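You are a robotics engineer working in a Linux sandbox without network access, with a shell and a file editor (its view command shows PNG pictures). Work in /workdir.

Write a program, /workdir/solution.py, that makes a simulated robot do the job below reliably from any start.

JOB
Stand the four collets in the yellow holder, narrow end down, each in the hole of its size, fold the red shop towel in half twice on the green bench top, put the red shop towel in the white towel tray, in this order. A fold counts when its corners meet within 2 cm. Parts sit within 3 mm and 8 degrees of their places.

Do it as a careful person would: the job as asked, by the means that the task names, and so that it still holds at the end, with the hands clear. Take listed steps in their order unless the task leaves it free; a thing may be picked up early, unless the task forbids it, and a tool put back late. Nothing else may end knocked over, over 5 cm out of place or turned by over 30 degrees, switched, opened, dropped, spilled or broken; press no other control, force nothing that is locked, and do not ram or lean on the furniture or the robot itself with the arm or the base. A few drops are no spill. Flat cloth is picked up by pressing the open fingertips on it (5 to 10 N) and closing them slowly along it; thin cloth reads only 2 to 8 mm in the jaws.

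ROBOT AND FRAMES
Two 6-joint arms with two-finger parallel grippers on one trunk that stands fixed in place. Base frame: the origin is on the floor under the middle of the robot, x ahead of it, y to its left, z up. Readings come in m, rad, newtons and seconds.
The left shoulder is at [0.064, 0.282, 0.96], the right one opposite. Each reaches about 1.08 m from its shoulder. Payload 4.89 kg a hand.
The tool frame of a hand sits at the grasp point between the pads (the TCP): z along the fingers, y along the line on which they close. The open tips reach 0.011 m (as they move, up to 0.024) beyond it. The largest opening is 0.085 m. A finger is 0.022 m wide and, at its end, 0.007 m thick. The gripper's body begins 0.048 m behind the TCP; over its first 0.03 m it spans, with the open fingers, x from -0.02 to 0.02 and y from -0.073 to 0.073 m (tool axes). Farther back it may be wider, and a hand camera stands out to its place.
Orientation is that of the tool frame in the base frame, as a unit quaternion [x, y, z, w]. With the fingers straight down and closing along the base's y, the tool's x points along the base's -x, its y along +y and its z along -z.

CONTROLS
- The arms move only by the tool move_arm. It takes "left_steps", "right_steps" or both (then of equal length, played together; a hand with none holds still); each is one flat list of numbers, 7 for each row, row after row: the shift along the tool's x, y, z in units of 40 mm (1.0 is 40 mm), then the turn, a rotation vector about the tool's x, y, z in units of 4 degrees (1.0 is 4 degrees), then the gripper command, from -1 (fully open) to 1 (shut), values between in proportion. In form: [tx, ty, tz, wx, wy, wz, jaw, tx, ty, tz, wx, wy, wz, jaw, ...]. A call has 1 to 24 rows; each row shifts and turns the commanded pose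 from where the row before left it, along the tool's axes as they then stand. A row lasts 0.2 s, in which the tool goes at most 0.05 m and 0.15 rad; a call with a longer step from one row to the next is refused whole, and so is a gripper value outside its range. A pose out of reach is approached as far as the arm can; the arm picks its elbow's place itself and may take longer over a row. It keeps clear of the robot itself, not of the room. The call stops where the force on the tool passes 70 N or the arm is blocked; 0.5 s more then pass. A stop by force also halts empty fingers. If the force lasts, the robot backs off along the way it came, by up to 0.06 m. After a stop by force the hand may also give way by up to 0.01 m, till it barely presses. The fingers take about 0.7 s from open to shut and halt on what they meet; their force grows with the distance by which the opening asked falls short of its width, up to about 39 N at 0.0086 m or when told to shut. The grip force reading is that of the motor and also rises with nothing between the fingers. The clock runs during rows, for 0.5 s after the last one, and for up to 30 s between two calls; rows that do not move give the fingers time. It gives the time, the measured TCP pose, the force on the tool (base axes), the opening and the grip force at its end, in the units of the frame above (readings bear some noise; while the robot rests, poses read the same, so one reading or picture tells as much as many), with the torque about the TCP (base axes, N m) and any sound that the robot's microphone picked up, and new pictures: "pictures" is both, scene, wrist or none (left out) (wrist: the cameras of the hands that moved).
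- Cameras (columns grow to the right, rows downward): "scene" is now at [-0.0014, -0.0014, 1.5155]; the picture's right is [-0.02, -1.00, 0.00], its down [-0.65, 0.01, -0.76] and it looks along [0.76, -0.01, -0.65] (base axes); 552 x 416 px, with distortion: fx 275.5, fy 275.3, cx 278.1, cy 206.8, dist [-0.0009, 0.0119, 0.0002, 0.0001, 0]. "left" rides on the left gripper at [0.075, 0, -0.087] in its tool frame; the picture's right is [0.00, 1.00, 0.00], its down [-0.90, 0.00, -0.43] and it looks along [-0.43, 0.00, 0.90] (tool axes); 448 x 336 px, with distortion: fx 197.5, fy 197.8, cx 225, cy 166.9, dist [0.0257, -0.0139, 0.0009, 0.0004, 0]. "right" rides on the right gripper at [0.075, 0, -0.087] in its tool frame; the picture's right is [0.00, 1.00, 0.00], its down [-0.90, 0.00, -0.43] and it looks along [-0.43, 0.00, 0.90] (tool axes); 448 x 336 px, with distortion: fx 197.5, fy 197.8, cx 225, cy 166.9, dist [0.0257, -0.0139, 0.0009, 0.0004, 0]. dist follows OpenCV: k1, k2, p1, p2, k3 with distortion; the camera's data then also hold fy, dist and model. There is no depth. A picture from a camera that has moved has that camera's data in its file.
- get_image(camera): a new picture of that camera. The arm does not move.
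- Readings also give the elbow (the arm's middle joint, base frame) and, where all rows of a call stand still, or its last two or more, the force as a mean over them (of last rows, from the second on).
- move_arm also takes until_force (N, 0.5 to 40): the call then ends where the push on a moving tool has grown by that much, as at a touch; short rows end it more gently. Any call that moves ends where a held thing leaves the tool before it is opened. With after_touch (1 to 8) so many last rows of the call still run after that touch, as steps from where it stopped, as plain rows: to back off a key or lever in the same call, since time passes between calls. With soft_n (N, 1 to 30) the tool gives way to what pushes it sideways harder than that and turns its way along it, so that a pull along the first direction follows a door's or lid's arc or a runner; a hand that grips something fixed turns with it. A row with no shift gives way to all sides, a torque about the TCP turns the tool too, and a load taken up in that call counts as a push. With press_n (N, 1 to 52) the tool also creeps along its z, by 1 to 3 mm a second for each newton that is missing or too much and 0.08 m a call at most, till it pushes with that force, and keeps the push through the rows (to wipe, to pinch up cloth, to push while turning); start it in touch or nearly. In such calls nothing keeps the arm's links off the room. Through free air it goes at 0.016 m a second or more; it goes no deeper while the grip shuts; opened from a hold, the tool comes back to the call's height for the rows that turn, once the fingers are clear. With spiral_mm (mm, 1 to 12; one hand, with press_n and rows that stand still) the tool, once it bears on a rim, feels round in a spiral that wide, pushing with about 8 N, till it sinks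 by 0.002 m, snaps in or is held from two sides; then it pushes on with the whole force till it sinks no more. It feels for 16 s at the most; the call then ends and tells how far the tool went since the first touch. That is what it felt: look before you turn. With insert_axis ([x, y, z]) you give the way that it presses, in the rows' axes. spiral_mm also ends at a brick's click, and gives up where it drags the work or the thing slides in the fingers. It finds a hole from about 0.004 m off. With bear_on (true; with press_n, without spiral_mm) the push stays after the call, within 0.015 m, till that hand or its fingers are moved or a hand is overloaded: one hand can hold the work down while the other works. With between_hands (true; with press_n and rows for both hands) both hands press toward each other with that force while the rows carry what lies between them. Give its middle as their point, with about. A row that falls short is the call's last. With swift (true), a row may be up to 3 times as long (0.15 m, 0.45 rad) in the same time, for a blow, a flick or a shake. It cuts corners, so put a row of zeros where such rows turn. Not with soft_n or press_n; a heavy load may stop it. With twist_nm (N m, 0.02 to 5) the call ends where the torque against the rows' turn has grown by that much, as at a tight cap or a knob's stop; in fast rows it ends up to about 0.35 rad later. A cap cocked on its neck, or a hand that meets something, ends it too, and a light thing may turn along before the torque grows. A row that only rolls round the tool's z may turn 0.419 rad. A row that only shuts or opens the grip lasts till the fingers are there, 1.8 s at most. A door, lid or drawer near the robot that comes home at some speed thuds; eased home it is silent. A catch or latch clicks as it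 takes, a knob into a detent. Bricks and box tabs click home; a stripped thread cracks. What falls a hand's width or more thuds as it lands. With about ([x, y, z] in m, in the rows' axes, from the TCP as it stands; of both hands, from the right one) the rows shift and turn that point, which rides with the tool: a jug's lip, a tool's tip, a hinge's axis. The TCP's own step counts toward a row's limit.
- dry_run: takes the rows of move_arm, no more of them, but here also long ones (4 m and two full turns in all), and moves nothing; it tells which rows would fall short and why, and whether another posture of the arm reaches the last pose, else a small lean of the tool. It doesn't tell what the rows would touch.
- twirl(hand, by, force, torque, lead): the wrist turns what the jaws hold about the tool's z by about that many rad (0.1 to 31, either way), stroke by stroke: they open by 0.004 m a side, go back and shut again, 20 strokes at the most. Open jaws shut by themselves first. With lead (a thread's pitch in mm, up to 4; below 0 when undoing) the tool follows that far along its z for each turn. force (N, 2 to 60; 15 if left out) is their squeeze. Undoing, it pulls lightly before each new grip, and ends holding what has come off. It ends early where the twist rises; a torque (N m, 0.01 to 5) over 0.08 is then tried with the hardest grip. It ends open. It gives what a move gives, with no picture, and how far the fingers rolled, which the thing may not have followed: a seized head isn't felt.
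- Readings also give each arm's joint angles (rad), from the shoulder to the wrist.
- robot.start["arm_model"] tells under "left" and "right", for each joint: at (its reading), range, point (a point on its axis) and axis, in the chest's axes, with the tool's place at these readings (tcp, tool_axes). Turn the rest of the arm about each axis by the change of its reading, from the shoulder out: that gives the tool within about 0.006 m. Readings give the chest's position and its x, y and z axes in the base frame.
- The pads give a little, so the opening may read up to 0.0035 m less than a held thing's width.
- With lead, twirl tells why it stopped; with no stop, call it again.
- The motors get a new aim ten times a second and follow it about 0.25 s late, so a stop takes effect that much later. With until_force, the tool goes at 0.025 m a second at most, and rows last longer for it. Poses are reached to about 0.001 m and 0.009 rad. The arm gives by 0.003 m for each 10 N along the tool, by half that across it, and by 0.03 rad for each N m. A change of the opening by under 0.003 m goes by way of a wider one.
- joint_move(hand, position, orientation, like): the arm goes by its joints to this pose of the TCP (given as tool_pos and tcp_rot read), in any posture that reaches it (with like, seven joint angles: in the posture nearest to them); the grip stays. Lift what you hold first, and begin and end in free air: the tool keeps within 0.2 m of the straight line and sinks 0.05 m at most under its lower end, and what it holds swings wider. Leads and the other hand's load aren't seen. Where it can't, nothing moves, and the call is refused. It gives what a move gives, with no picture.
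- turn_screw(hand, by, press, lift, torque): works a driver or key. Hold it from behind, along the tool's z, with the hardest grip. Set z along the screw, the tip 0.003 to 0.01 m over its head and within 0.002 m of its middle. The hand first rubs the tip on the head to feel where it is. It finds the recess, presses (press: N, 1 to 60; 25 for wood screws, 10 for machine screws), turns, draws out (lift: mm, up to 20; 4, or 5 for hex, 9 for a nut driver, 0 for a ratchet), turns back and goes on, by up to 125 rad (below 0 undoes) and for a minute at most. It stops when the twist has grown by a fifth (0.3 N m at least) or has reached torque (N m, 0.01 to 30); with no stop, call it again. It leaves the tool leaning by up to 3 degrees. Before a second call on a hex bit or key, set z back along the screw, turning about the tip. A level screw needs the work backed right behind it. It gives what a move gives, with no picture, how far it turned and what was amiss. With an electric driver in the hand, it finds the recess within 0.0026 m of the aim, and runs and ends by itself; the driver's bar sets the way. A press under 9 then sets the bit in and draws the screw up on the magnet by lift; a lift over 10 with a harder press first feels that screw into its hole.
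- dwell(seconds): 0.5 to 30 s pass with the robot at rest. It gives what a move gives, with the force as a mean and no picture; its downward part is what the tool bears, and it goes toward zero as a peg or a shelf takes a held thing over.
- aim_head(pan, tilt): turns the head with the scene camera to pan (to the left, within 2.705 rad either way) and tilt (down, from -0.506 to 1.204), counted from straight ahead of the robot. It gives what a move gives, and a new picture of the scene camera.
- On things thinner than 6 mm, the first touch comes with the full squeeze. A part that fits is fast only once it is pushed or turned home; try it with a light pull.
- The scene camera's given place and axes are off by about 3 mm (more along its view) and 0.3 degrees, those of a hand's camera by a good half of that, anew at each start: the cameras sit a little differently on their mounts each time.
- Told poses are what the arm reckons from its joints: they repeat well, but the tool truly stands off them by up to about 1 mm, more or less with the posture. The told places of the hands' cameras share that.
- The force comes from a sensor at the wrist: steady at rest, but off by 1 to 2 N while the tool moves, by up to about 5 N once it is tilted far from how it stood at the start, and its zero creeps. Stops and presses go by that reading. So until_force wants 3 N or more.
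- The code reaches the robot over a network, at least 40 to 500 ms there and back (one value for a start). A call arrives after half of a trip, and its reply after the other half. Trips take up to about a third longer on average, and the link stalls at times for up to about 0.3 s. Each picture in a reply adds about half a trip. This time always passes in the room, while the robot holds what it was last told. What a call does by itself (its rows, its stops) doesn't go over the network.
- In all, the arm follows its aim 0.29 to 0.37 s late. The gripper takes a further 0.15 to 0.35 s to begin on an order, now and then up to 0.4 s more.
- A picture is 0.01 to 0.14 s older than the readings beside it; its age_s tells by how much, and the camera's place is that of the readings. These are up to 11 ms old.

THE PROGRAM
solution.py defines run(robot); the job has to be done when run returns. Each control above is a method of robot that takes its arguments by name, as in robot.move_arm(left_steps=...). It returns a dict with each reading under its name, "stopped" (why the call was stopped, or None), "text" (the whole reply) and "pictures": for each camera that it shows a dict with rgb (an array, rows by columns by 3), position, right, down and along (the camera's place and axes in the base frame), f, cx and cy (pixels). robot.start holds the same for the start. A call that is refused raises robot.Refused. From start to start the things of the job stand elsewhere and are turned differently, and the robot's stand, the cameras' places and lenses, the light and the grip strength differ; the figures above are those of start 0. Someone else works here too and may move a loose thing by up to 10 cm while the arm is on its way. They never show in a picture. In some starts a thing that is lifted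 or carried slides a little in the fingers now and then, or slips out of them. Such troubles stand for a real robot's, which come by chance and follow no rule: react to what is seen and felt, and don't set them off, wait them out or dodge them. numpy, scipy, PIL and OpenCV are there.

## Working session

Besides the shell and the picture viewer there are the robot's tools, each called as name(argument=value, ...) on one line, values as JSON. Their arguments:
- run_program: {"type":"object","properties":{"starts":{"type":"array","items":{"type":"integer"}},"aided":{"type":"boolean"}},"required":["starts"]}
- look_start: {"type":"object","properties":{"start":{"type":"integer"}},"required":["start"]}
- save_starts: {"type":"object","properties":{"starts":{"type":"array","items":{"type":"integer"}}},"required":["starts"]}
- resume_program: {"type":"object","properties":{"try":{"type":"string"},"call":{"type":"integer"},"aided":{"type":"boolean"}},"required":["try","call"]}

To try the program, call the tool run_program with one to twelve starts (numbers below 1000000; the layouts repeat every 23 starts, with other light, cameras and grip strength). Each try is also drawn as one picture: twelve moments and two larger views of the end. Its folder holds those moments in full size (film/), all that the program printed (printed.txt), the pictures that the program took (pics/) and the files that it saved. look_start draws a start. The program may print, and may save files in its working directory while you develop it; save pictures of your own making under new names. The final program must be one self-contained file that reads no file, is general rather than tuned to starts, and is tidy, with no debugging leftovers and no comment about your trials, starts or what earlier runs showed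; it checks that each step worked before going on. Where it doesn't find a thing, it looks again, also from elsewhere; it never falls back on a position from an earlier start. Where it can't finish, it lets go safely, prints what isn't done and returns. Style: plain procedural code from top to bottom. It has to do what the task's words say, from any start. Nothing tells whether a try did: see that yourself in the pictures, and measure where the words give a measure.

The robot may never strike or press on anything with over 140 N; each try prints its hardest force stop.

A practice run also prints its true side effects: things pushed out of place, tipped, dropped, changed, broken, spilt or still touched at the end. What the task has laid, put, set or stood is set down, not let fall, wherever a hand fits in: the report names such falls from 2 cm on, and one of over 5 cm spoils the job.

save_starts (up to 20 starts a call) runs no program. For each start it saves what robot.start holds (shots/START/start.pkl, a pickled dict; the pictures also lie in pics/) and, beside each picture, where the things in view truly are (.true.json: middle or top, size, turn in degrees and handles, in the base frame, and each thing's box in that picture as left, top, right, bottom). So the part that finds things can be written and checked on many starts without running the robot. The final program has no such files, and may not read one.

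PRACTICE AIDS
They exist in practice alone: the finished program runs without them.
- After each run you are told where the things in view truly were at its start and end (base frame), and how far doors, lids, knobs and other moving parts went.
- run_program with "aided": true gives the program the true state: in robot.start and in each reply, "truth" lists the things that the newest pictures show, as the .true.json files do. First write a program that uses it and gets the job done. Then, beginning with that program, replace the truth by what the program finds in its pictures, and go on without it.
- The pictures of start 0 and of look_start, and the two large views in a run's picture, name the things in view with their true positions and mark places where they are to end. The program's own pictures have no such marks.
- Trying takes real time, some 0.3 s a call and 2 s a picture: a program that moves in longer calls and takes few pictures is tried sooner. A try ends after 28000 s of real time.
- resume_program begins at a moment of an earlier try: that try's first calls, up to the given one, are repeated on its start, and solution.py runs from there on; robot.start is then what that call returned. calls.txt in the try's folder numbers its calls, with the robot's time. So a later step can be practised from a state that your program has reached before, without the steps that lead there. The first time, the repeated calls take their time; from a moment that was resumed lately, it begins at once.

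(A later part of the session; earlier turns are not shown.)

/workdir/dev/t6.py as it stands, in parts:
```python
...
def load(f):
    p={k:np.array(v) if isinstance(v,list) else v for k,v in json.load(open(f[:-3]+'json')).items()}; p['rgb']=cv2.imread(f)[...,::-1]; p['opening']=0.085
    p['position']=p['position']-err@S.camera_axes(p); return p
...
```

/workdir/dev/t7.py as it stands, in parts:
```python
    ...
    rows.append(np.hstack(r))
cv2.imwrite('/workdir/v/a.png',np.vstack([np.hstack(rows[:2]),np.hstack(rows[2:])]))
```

run_program(starts=[113,114,115,116,117,118,119,120,121,122,123,124])

```text
start 113: the program ran to its end; ended at 541 s after 264 calls; force stops 0; side effects: none; picture: runs/056_start113/film.png
truly, at the start (base frame, m): large collet middle [0.811, 0.421, 0.763], turned 17.0 degrees; medium collet middle [0.709, 0.192, 0.76], turned 67.0 degrees; small collet middle [0.751, 0.352, 0.757], turned -70.0 degrees; tiny collet middle [0.842, 0.325, 0.756], turned -92.0 degrees; red shop towel middle [0.855, -0.075, 0.76], its own corners [[0.864, -0.117, 0.741], [0.985, -0.098, 0.774], [0.937, -0.051, 0.741], [0.7, 0.0, 0.741]], 25% lying open; white towel tray top [0.918, -0.422, 0.744], turned -68.0 degrees
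truly, at the end (base frame, m): large collet middle [0.876, 0.25, 0.769], turned 16.0 degrees; medium collet middle [0.819, 0.25, 0.766], turned 97.0 degrees; small collet middle [0.768, 0.249, 0.763], turned -116.0 degrees; tiny collet middle [0.721, 0.25, 0.762], turned -107.0 degrees; red shop towel middle [0.912, -0.429, 0.749], its own corners [[0.863, -0.534, 0.747], [0.855, -0.535, 0.748], [0.849, -0.534, 0.749], [0.857, -0.54, 0.745]], 27% lying open; green bench top top [0.97, -0.05, 0.74], turned -90.0 degrees; white towel tray top [0.918, -0.422, 0.744], turned -68.0 degrees
Done: the collets stand in the holder and the folded towel lies in the tray.

start 114: the program ran to its end; ended at 545 s after 278 calls; force stops 0; side effects: none; picture: runs/056_start114/film.png
truly, at the start (base frame, m): large collet middle [0.685, 0.308, 0.763], turned -104.0 degrees; medium collet middle [0.917, 0.392, 0.76], turned 59.0 degrees; small collet middle [0.947, 0.224, 0.757], turned 111.0 degrees; tiny collet middle [0.797, 0.383, 0.756], turned 39.0 degrees; red shop towel middle [0.818, -0.013, 0.757], its own corners [[0.808, -0.067, 0.741], [0.925, -0.065, 0.775], [0.918, 0.037, 0.741], [0.679, 0.053, 0.741]], 31% lying open; green bench top top [0.97, -0.05, 0.74], turned -90.0 degrees; white towel tray top [0.912, -0.377, 0.744], turned -98.0 degrees
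truly, at the end (base frame, m): large collet middle [0.875, 0.251, 0.769], turned -44.0 degrees; medium collet middle [0.819, 0.251, 0.766], turned 119.0 degrees; small collet middle [0.767, 0.249, 0.763], turned 69.0 degrees; tiny collet middle [0.721, 0.25, 0.762], turned -21.0 degrees; red shop towel middle [0.905, -0.381, 0.747], its own corners [[0.799, -0.439, 0.747], [0.802, -0.441, 0.748], [0.803, -0.435, 0.75], [0.8, -0.443, 0.745]], 26% lying open; green bench top top [0.97, -0.05, 0.74], turned -90.0 degrees; white towel tray top [0.912, -0.377, 0.744], turned -98.0 degrees
Done: the collets stand in the holder and the folded towel lies in the tray.

start 115: the program ran to its end; ended at 552 s after 278 calls; force stops 0; side effects: none; picture: runs/056_start115/film.png
truly, at the start (base frame, m): large collet middle [0.672, 0.079, 0.763], turned 126.0 degrees; medium collet middle [0.766, 0.313, 0.76], turned 34.0 degrees; small collet middle [0.831, 0.218, 0.757], turned -157.0 degrees; tiny collet middle [0.978, 0.296, 0.756], turned 134.0 degrees; red shop towel middle [0.849, -0.184, 0.755], its own corners [[0.825, -0.226, 0.741], [0.932, -0.284, 0.773], [0.964, -0.197, 0.741], [0.773, -0.032, 0.741]], 32% lying open; green bench top top [0.97, -0.15, 0.74], turned -90.0 degrees; white towel tray top [0.87, -0.479, 0.744], turned -59.0 degrees; white towel tray middle [0.87, -0.479, 0.755], turned -59.0 degrees
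truly, at the end (base frame, m): large collet middle [0.876, 0.15, 0.769], turned 65.0 degrees; medium collet middle [0.82, 0.15, 0.766], turned -26.0 degrees; small collet middle [0.768, 0.151, 0.763], turned -172.0 degrees; tiny collet middle [0.723, 0.15, 0.762], turned 74.0 degrees; red shop towel middle [0.865, -0.483, 0.747], its own corners [[0.82, -0.594, 0.747], [0.82, -0.596, 0.748], [0.815, -0.592, 0.749], [0.822, -0.597, 0.745]], 27% lying open; green bench top top [0.97, -0.15, 0.74], turned -90.0 degrees; white towel tray top [0.87, -0.479, 0.744], turned -59.0 degrees
Done: the collets stand in the holder and the folded towel lies in the tray.

start 116: the program ran to its end; ended at 550 s after 277 calls; force stops 0; side effects: none; picture: runs/056_start116/film.png
truly, at the start (base frame, m): large collet middle [0.742, 0.373, 0.763], turned -153.0 degrees; medium collet middle [0.937, 0.158, 0.76], turned -174.0 degrees; small collet middle [0.744, 0.462, 0.757], turned -78.0 degrees; tiny collet middle [0.67, 0.219, 0.756], turned 106.0 degrees; red shop towel middle [0.872, -0.086, 0.76], its own corners [[0.856, -0.143, 0.741], [0.96, -0.179, 0.777], [0.938, -0.047, 0.741], [0.765, 0.034, 0.741]], 29% lying open; white towel tray top [0.913, -0.442, 0.744], turned -68.0 degrees
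truly, at the end (base frame, m): large collet middle [0.876, 0.249, 0.769], turned -108.0 degrees; medium collet middle [0.82, 0.249, 0.766], turned -113.0 degrees; small collet middle [0.768, 0.251, 0.763], turned -137.0 degrees; tiny collet middle [0.722, 0.251, 0.762], turned 16.0 degrees; red shop towel middle [0.911, -0.442, 0.748], its own corners [[0.853, -0.543, 0.747], [0.845, -0.546, 0.749], [0.84, -0.54, 0.75], [0.845, -0.547, 0.745]], 27% lying open; green bench top top [0.97, -0.05, 0.74], turned -90.0 degrees; white towel tray top [0.913, -0.442, 0.744], turned -68.0 degrees
Done: the collets stand in the holder and the folded towel lies in the tray.

start 117: the program ran to its end; ended at 597 s after 271 calls; force stops 0; side effects: none; picture: runs/056_start117/film.png
truly, at the start (base frame, m): large collet middle [0.735, 0.329, 0.763], turned 173.0 degrees; medium collet middle [0.792, 0.28, 0.76], turned 0.0 degrees; small collet middle [0.981, 0.243, 0.757], turned 69.0 degrees; tiny collet middle [0.68, 0.241, 0.756], turned 36.0 degrees; red shop towel middle [0.838, -0.085, 0.759], its own corners [[0.827, -0.133, 0.741], [0.937, -0.163, 0.776], [0.943, -0.059, 0.741], [0.713, 0.004, 0.741]], 29% lying open; green bench top top [0.97, -0.1, 0.74], turned -90.0 degrees; white towel tray top [0.914, -0.459, 0.744], turned -72.0 degrees
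truly, at the end (base frame, m): large collet middle [0.875, 0.2, 0.769], turned 172.0 degrees; medium collet middle [0.819, 0.199, 0.766], turned 0.0 degrees; small collet middle [0.768, 0.199, 0.763], turned 25.0 degrees; tiny collet middle [0.721, 0.2, 0.762], turned 97.0 degrees; red shop towel middle [0.912, -0.463, 0.747], its own corners [[0.845, -0.562, 0.747], [0.843, -0.565, 0.748], [0.839, -0.56, 0.749], [0.844, -0.566, 0.745]], 27% lying open; green bench top top [0.97, -0.1, 0.74], turned -90.0 degrees; white towel tray top [0.914, -0.459, 0.744], turned -72.0 degrees
Done: the collets stand in the holder and the folded towel lies in the tray.

start 118: the program ran to its end; ended at 660 s after 285 calls; force stops 0; side effects: none; picture: runs/056_start118/film.png
truly, at the start (base frame, m): large collet middle [0.64, 0.268, 0.763], turned 144.0 degrees; medium collet middle [0.68, 0.47, 0.76], turned 31.0 degrees; small collet middle [0.866, 0.35, 0.757], turned 71.0 degrees; tiny collet middle [0.781, 0.49, 0.756], turned -66.0 degrees; red shop towel middle [0.887, 0.006, 0.758], its own corners [[0.89, -0.04, 0.741], [1.006, -0.044, 0.776], [1.001, 0.052, 0.741], [0.746, 0.094, 0.741]], 30% lying open; green bench top top [0.97, 0.0, 0.74], turned -90.0 degrees; white towel tray top [0.853, -0.293, 0.744], turned -106.0 degrees
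truly, at the end (base frame, m): large collet middle [0.875, 0.3, 0.769], turned 144.0 degrees; medium collet middle [0.819, 0.301, 0.766], turned 31.0 degrees; small collet middle [0.769, 0.301, 0.763], turned 71.0 degrees; tiny collet middle [0.722, 0.301, 0.762], turned -67.0 degrees; red shop towel middle [0.846, -0.293, 0.747], its own corners [[0.73, -0.332, 0.746], [0.732, -0.337, 0.748], [0.732, -0.33, 0.749], [0.731, -0.336, 0.745]], 27% lying open; green bench top top [0.97, 0.0, 0.74], turned -90.0 degrees; white towel tray top [0.853, -0.293, 0.744], turned -106.0 degrees
Done: the collets stand in the holder and the folded towel lies in the tray.

start 119: the program ran to its end; ended at 566 s after 286 calls; force stops 0; side effects: none; picture: runs/056_start119/film.png
truly, at the start (base frame, m): large collet middle [0.953, 0.338, 0.763], turned 123.0 degrees; medium collet middle [0.664, 0.223, 0.76], turned 87.0 degrees; small collet middle [0.686, 0.345, 0.757], turned -26.0 degrees; tiny collet middle [0.783, 0.457, 0.756], turned -26.0 degrees; red shop towel middle [0.886, 0.016, 0.758], its own corners [[0.871, -0.033, 0.741], [1.0, -0.047, 0.776], [0.964, 0.003, 0.741], [0.779, 0.109, 0.741]], 29% lying open; green bench top top [0.97, -0.05, 0.74], turned -90.0 degrees; white towel tray top [0.869, -0.45, 0.744], turned -85.0 degrees
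truly, at the end (base frame, m): large collet middle [0.875, 0.25, 0.769], turned 124.0 degrees; medium collet middle [0.82, 0.251, 0.766], turned 13.0 degrees; small collet middle [0.768, 0.251, 0.763], turned -70.0 degrees; tiny collet middle [0.722, 0.251, 0.762], turned -82.0 degrees; red shop towel middle [0.859, -0.451, 0.747], its own corners [[0.768, -0.531, 0.747], [0.77, -0.535, 0.749], [0.767, -0.528, 0.753], [0.77, -0.536, 0.745]], 27% lying open; green bench top top [0.97, -0.05, 0.74], turned -90.0 degrees; white towel tray top [0.869, -0.45, 0.744], turned -85.0 degrees
Done: the collets stand in the holder and the folded towel lies in the tray.

start 120: the program ran to its end; ended at 557 s after 276 calls; force stops 0; side effects: none; picture: runs/056_start120/film.png
truly, at the start (base frame, m): large collet middle [0.929, 0.417, 0.763], turned 61.0 degrees; medium collet middle [0.966, 0.35, 0.76], turned 91.0 degrees; small collet middle [0.701, 0.311, 0.757], turned -153.0 degrees; tiny collet middle [0.849, 0.327, 0.756], turned -30.0 degrees; red shop towel middle [0.947, 0.004, 0.76], its own corners [[0.93, -0.048, 0.741], [1.032, -0.095, 0.777], [0.982, -0.041, 0.769], [0.861, 0.135, 0.741]], 25% lying open; green bench top top [0.97, -0.05, 0.74], turned -90.0 degrees; white towel tray top [0.783, -0.327, 0.744], turned -92.0 degrees; white towel tray middle [0.783, -0.327, 0.755], turned -92.0 degrees
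truly, at the end (base frame, m): large collet middle [0.875, 0.251, 0.769], turned 16.0 degrees; medium collet middle [0.82, 0.25, 0.766], turned 151.0 degrees; small collet middle [0.769, 0.25, 0.763], turned -108.0 degrees; tiny collet middle [0.722, 0.251, 0.762], turned -90.0 degrees; red shop towel middle [0.775, -0.333, 0.748], its own corners [[0.686, -0.408, 0.747], [0.676, -0.402, 0.748], [0.675, -0.4, 0.75], [0.677, -0.41, 0.745]], 26% lying open; green bench top top [0.97, -0.05, 0.74], turned -90.0 degrees; white towel tray top [0.783, -0.327, 0.744], turned -92.0 degrees
Done: the collets stand in the holder and the folded towel lies in the tray.

start 121: the program ran to its end; ended at 591 s after 283 calls; force stops 0; side effects: none; picture: runs/056_start121/film.png
truly, at the start (base frame, m): large collet middle [0.862, 0.478, 0.763], turned 27.0 degrees; medium collet middle [1.032, 0.371, 0.76], turned -126.0 degrees; small collet middle [0.884, 0.402, 0.757], turned -5.0 degrees; tiny collet middle [0.652, 0.474, 0.756], turned 75.0 degrees; red shop towel middle [0.865, 0.14, 0.757], its own corners [[0.844, 0.086, 0.741], [0.946, 0.037, 0.776], [0.953, 0.147, 0.741], [0.765, 0.281, 0.741]], 30% lying open; green bench top top [0.97, 0.05, 0.74], turned -90.0 degrees; white towel tray top [0.812, -0.343, 0.744], turned -85.0 degrees
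truly, at the end (base frame, m): large collet middle [0.876, 0.35, 0.769], turned 27.0 degrees; medium collet middle [0.82, 0.351, 0.766], turned -127.0 degrees; small collet middle [0.768, 0.35, 0.763], turned -5.0 degrees; tiny collet middle [0.721, 0.35, 0.762], turned 75.0 degrees; red shop towel middle [0.805, -0.348, 0.749], its own corners [[0.719, -0.428, 0.747], [0.722, -0.429, 0.749], [0.713, -0.425, 0.749], [0.716, -0.436, 0.745]], 27% lying open; green bench top top [0.97, 0.05, 0.74], turned -90.0 degrees; white towel tray top [0.812, -0.343, 0.744], turned -85.0 degrees
Done: the collets stand in the holder and the folded towel lies in the tray.

start 122: the program ran to its end; ended at 619 s after 278 calls; force stops 0; side effects: none; picture: runs/056_start122/film.png
truly, at the start (base frame, m): large collet middle [0.839, 0.341, 0.763], turned -156.0 degrees; medium collet middle [0.758, 0.455, 0.76], turned 174.0 degrees; small collet middle [0.936, 0.439, 0.757], turned -10.0 degrees; tiny collet middle [0.648, 0.172, 0.756], turned -96.0 degrees; red shop towel middle [0.866, -0.076, 0.758], its own corners [[0.829, -0.118, 0.741], [0.923, -0.192, 0.776], [0.961, -0.076, 0.741], [0.785, 0.058, 0.741]], 29% lying open; green bench top top [0.97, -0.05, 0.74], turned -90.0 degrees; white towel tray top [0.909, -0.429, 0.744], turned -109.0 degrees
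truly, at the end (base frame, m): large collet middle [0.876, 0.251, 0.769], turned -157.0 degrees; medium collet middle [0.819, 0.251, 0.766], turned -126.0 degrees; small collet middle [0.768, 0.25, 0.763], turned -55.0 degrees; tiny collet middle [0.722, 0.25, 0.762], turned -156.0 degrees; red shop towel middle [0.903, -0.433, 0.747], its own corners [[0.787, -0.464, 0.747], [0.789, -0.471, 0.749], [0.788, -0.464, 0.75], [0.786, -0.47, 0.745]], 27% lying open; green bench top top [0.97, -0.05, 0.74], turned -90.0 degrees; white towel tray top [0.909, -0.429, 0.744], turned -109.0 degrees
Done: the collets stand in the holder and the folded towel lies in the tray.

start 123: the program ran to its end; ended at 580 s after 276 calls; force stops 0; side effects: none; picture: runs/056_start123/film.png
truly, at the start (base frame, m): large collet middle [0.677, 0.367, 0.763], turned 39.0 degrees; medium collet middle [0.729, 0.215, 0.76], turned 24.0 degrees; small collet middle [0.808, 0.223, 0.757], turned 10.0 degrees; tiny collet middle [0.957, 0.249, 0.756], turned -8.0 degrees; red shop towel middle [0.945, -0.097, 0.758], its own corners [[0.952, -0.149, 0.741], [1.063, -0.152, 0.776], [0.997, -0.083, 0.741], [0.791, -0.042, 0.741]], 27% lying open; green bench top top [0.97, -0.15, 0.74], turned -90.0 degrees; white towel tray top [0.787, -0.479, 0.744], turned -90.0 degrees
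truly, at the end (base frame, m): large collet middle [0.876, 0.15, 0.769], turned 39.0 degrees; medium collet middle [0.819, 0.149, 0.766], turned 168.0 degrees; small collet middle [0.768, 0.149, 0.763], turned 115.0 degrees; tiny collet middle [0.721, 0.149, 0.762], turned -9.0 degrees; red shop towel middle [0.78, -0.478, 0.747], its own corners [[0.687, -0.551, 0.747], [0.685, -0.555, 0.748], [0.682, -0.546, 0.75], [0.685, -0.553, 0.745]], 27% lying open; green bench top top [0.97, -0.15, 0.74], turned -90.0 degrees; white towel tray top [0.787, -0.479, 0.744], turned -90.0 degrees; white towel tray middle [0.787, -0.479, 0.755], turned -90.0 degrees
Done: the collets stand in the holder and the folded towel lies in the tray.

start 124: the program ran to its end; ended at 665 s after 278 calls; force stops 0; side effects: none; picture: runs/056_start124/film.png
truly, at the start (base frame, m): large collet middle [0.827, 0.424, 0.763], turned 132.0 degrees; medium collet middle [0.733, 0.582, 0.76], turned -113.0 degrees; small collet middle [0.661, 0.385, 0.757], turned 69.0 degrees; tiny collet middle [0.981, 0.372, 0.756], turned 125.0 degrees; red shop towel middle [0.878, 0.044, 0.757], its own corners [[0.86, -0.007, 0.741], [0.94, -0.068, 0.753], [0.976, 0.08, 0.741], [0.827, 0.178, 0.741]], 33% lying open; green bench top top [0.97, 0.05, 0.74], turned -90.0 degrees; white towel tray top [0.851, -0.362, 0.744], turned -84.0 degrees
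truly, at the end (base frame, m): large collet middle [0.875, 0.35, 0.769], turned -167.0 degrees; medium collet middle [0.819, 0.35, 0.766], turned -68.0 degrees; small collet middle [0.768, 0.351, 0.763], turned 39.0 degrees; tiny collet middle [0.721, 0.35, 0.762], turned 125.0 degrees; red shop towel middle [0.847, -0.368, 0.747], its own corners [[0.754, -0.446, 0.746], [0.758, -0.45, 0.749], [0.756, -0.442, 0.752], [0.757, -0.451, 0.745]], 26% lying open; green bench top top [0.97, 0.05, 0.74], turned -90.0 degrees; white towel tray top [0.851, -0.362, 0.744], turned -84.0 degrees
Done: the collets stand in the holder and the folded towel lies in the tray.
```

```bash
cd /workdir; cp solution.py dev/final_056.py; python3 - <<'E'
import numpy as np
C={113:[[0.863,-0.534,0.747],[0.855,-0.535,0.748],[0.849,-0.534,0.749],[0.857,-0.54,0.745]],
114:[[0.799,-0.439,0.747],[0.802,-0.441,0.748],[0.803,-0.435,0.75],[0.8,-0.443,0.745]],
115:[[0.82,-0.594,0.747],[0.82,-0.596,0.748],[0.815,-0.592,0.749],[0.822,-0.597,0.745]],
116:[[0.853,-0.543,0.747],[0.845,-0.546,0.749],[0.84,-0.54,0.75],[0.845,-0.547,0.745]],
117:[[0.845,-0.562,0.747],[0.843,-0.565,0.748],[0.839,-0.56,0.749],[0.844,-0.566,0.745]],
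118:[[0.73,-0.332,0.746],[0.732,-0.337,0.748],[0.732,-0.33,0.749],[0.731,-0.336,0.745]],
119:[[0.768,-0.531,0.747],[0.77,-0.535,0.749],[0.767,-0.528,0.753],[0.77,-0.536,0.745]],
120:[[0.686,-0.408,0.747],[0.676,-0.402,0.748],[0.675,-0.4,0.75],[0.677,-0.41,0.745]],
121:[[0.719,-0.428,0.747],[0.722,-0.429,0.749],[0.713,-0.425,0.749],[0.716,-0.436,0.745]],
122:[[0.787,-0.464,0.747],[0.789,-0.471,0.749],[0.788,-0.464,0.75],[0.786,-0.47,0.745]],
123:[[0.687,-0.551,0.747],[0.685,-0.555,0.748],[0.682,-0.546,0.75],[0.685,-0.553,0.745]],
124:[[0.754,-0.446,0.746],[0.758,-0.45,0.749],[0.756,-0.442,0.752],[0.757,-0.451,0.745]]}
print({k:round(1000*np.linalg.norm(np.array(c)[:,None]-c,axis=2).max()) for k,c in C.items()})
E
ls runs/056_start118 runs/056_start118/film; head -5 runs/056_start118/calls.txt; for d in runs/056_*; do echo $d $(grep -c get_image $d/calls.txt) $(ls $d/pics/*.png | sed 's/.*_\(.\).*/\1/' | tr -d '\n'); done
```

```text
{113: 14, 114: 10, 115: 9, 116: 14, 117: 9, 118: 7, 119: 12, 120: 14, 121: 12, 122: 8, 123: 10, 124: 11}
runs/056_start118:
calls.txt
film
film.png
pics
printed.txt
solution.py

runs/056_start118/film:
00_0s.png
01_25s.png
02_57s.png
03_99s.png
04_126s.png
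05_162s.png
06_204s.png
07_258s.png
08_324s.png
09_448s.png
10_554s.png
11_660s.png
1 3.3 s move_arm
2 4.7 s aim_head
3 8.4 s move_arm
4 8.8 s get_image
5 11.3 s move_arm
runs/056_start113 70 lrsslllllrrrlllllllllllllllrrlrlrlrlrlrlrlrlrlrlrlrlrlrlrlrlrlrlrlrlrlrrrl
runs/056_start114 75 lrsslllllrrrllllllllllllllllllllrllrlrlrlrlrlrlrlrlrlrlrlrlrlrlrlrlrlrlrlrlrrrl
runs/056_start115 74 lrsslllllrrrllllllllllllllllrrlrrlrlrlrlrlrlrlrlrlrlrlrlrlrlrlrlrlrlrlrlrlrrrl
runs/056_start116 74 lrsslllllrrrllllllllllllllllrllrllrlrlrlrlrlrlrlrlrlrlrlrlrlrlrlrlrlrlrlrlrrrl
runs/056_start117 71 lrsslllllrrrllllllllllllllllrrlrlrlrlrlrlrlrlrlrlrlrlrlrlrlrlrlrlrlrlrlrrrl
runs/056_start118 77 lrsslllllrrrlllllllllllllllllllrllrllrlrlrlrlrlrlrlrlrlrlrlrlrlrlrlrlrlrlrlrlrrrl
runs/056_start119 77 lrsslllllrrrlllllllllllllllllllrllrllrlrlrlrlrlrlrlrlrlrlrlrlrlrlrlrlrlrlrlrlrrrl
runs/056_start120 73 lrsslllllrrrlllllllllllllllrllrllrlrlrlrlrlrlrlrlrlrlrlrlrlrlrlrlrlrlrlrlrrrl
runs/056_start121 73 lrsslllllrrrllllllllllllllllllrllrlrlrlrlrlrlrlrlrlrlrlrlrlrlrlrlrlrlrlrlrrrl
runs/056_start122 74 lrsslllllrrrllllllllllllllllrllrllrlrlrlrlrlrlrlrlrlrlrlrlrlrlrlrlrlrlrlrlrrrl
runs/056_start123 73 lrsslllllrrrlllllllllllllllrrlrrlrlrlrlrlrlrlrlrlrlrlrlrlrlrlrlrlrlrlrlrlrrrl
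runs/056_start124 74 lrsslllllrrrllllllllllllllllrllrllrlrlrlrlrlrlrlrlrlrlrlrlrlrlrlrlrlrlrlrlrrrl
```

View /workdir/runs/056_start118/film.png

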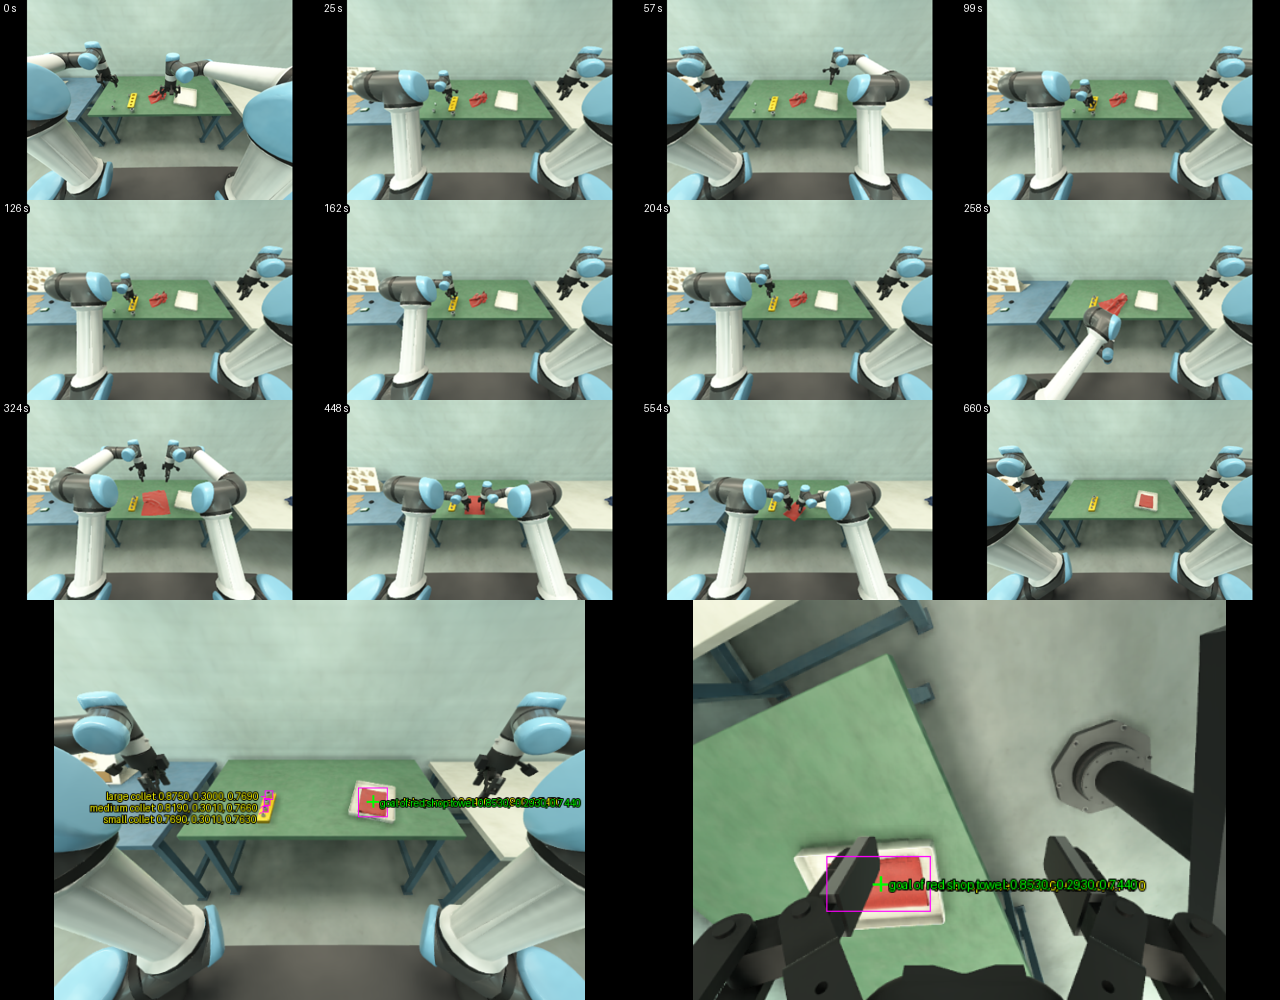

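```bash
cd /workdir; cat > dev/end.py <<'E'
import cv2,glob,numpy as np,sys
T=[]
for d in sorted(glob.glob(f'/workdir/runs/{sys.argv[1]}_*')):
    fs=sorted(glob.glob(d+'/pics/*.png'))
    a=cv2.imread(fs[-1])[50:140,100:350]; b=cv2.imread(fs[-2])[0:200,100:350]
    im=np.vstack([a,b]); cv2.putText(im,d.split('start')[1],(2,14),0,0.5,(255,0,255),1); T.append(im)
T+=[T[0]*0]*(-len(T)%6)
cv2.imwrite('/workdir/v/b.png',np.vstack([np.hstack(T[i:i+6]) for i in range(0,len(T),6)]))
E
python3 dev/end.py 056
cat > dev/col.py <<'E'
import glob,json,sys,numpy as np
for d in sorted(glob.glob(f'/workdir/runs/{sys.argv[1]}_*')):
    fs=sorted(glob.glob(d+'/pics/*.png'))[12:]
    out=[]
    for f in fs:
        if 'left' not in f: break
        out.append('%.0f'%(100*(json.load(open(f[:-3]+'json'))['position'][2]-0.74)))
    print(d[-3:],' '.join(out))
E
python3 dev/col.py 056
```

```text
113 31 20 16 20 20 16 20 20 16 21 21 16 21 23 40
114 31 31 20 16 20 20 15 31 31 19 14 19 20 16 21 21 16 21 23 40
115 31 31 20 15 20 20 16 20 20 16 21 21 16 21 23 39
116 31 31 18 14 18 20 16 20 20 15 20 21 17 21 23 40
117 31 31 16 11 16 19 14 19 20 16 20 21 16 21 23 40
118 31 31 20 16 20 20 16 21 20 16 31 20 16 20 21 17 21 23 40
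119 31 31 20 16 31 20 16 20 20 16 20 20 16 20 21 16 21 23 40
120 31 20 16 21 20 16 20 20 15 20 21 16 21 23 40
121 31 20 16 20 20 16 21 18 14 18 21 16 21 23 37 37 19 40
122 31 31 20 16 20 20 16 20 20 16 20 21 16 21 23 40
123 31 20 15 20 20 16 20 20 16 20 21 17 21 23 40
124 31 31 20 15 20 20 16 20 20 16 20 21 17 21 23 40
```

View /workdir/v/b.png

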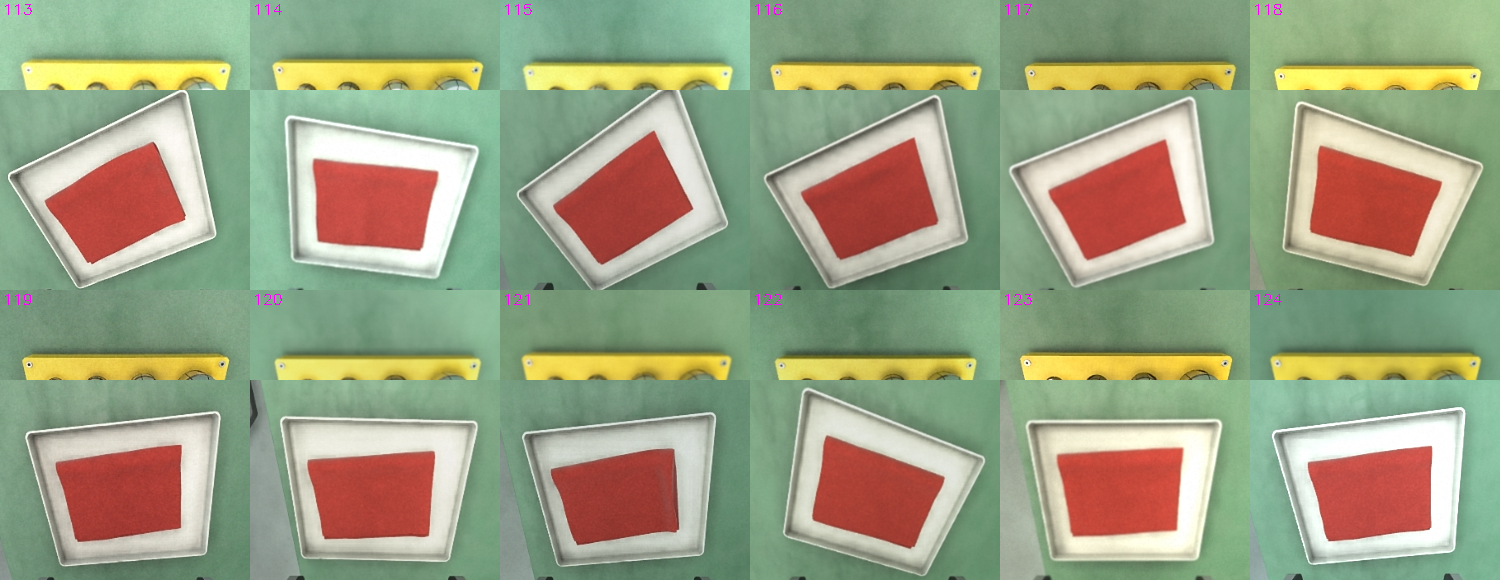

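```bash
cd /workdir; cat > dev/re.py.txt <<'E'
E
rm dev/re.py.txt; cat > dev/retry.py <<'E'
import glob,json,sys,numpy as np,cv2
rows=[];H=[]
for d in sorted(glob.glob(f'/workdir/runs/{sys.argv[1]}_*')):
    fs=[f for f in sorted(glob.glob(d+'/pics/*.png')) if '/000_' not in f]
    calls=[l.split() for l in open(d+'/calls.txt') if 'get_image' in l or 'aim_head' in l]
    z=[json.load(open(f[:-3]+'json'))['position'][2]-0.74 for f in fs]
    im=cv2.imread(fs[-1])[105:185,100:350].copy(); cv2.putText(im,d.split('start')[1],(2,12),0,0.45,(255,0,255),1); H.append(im)
    for i in range(9,len(fs)-1):
        if 'left' not in fs[i]: break
        if z[i]<0.215 and z[i+1]>0.26:
            print(d[-3:],'calls',calls[i][:2],calls[i+1][:2])
            r=np.hstack([cv2.resize(cv2.imread(f),(300,225),interpolation=cv2.INTER_AREA) for f in fs[i-1:i+4]])
            cv2.putText(r,d.split('start')[1],(2,14),0,0.5,(255,0,255),1); rows.append(r)
H+=[H[0]*0]*(-len(H)%6)
cv2.imwrite('/workdir/v/a.png',np.vstack([np.hstack(H[i:i+6]) for i in range(0,len(H),6)]+rows[:4]))
E
python3 dev/retry.py 056
```

```text
114 calls ['49', '91.8'] ['54', '100.1']
118 calls ['61', '133.7'] ['66', '143.5']
119 calls ['36', '70.5'] ['41', '78.9']
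121 calls ['94', '180.5'] ['101', '197.4']
```

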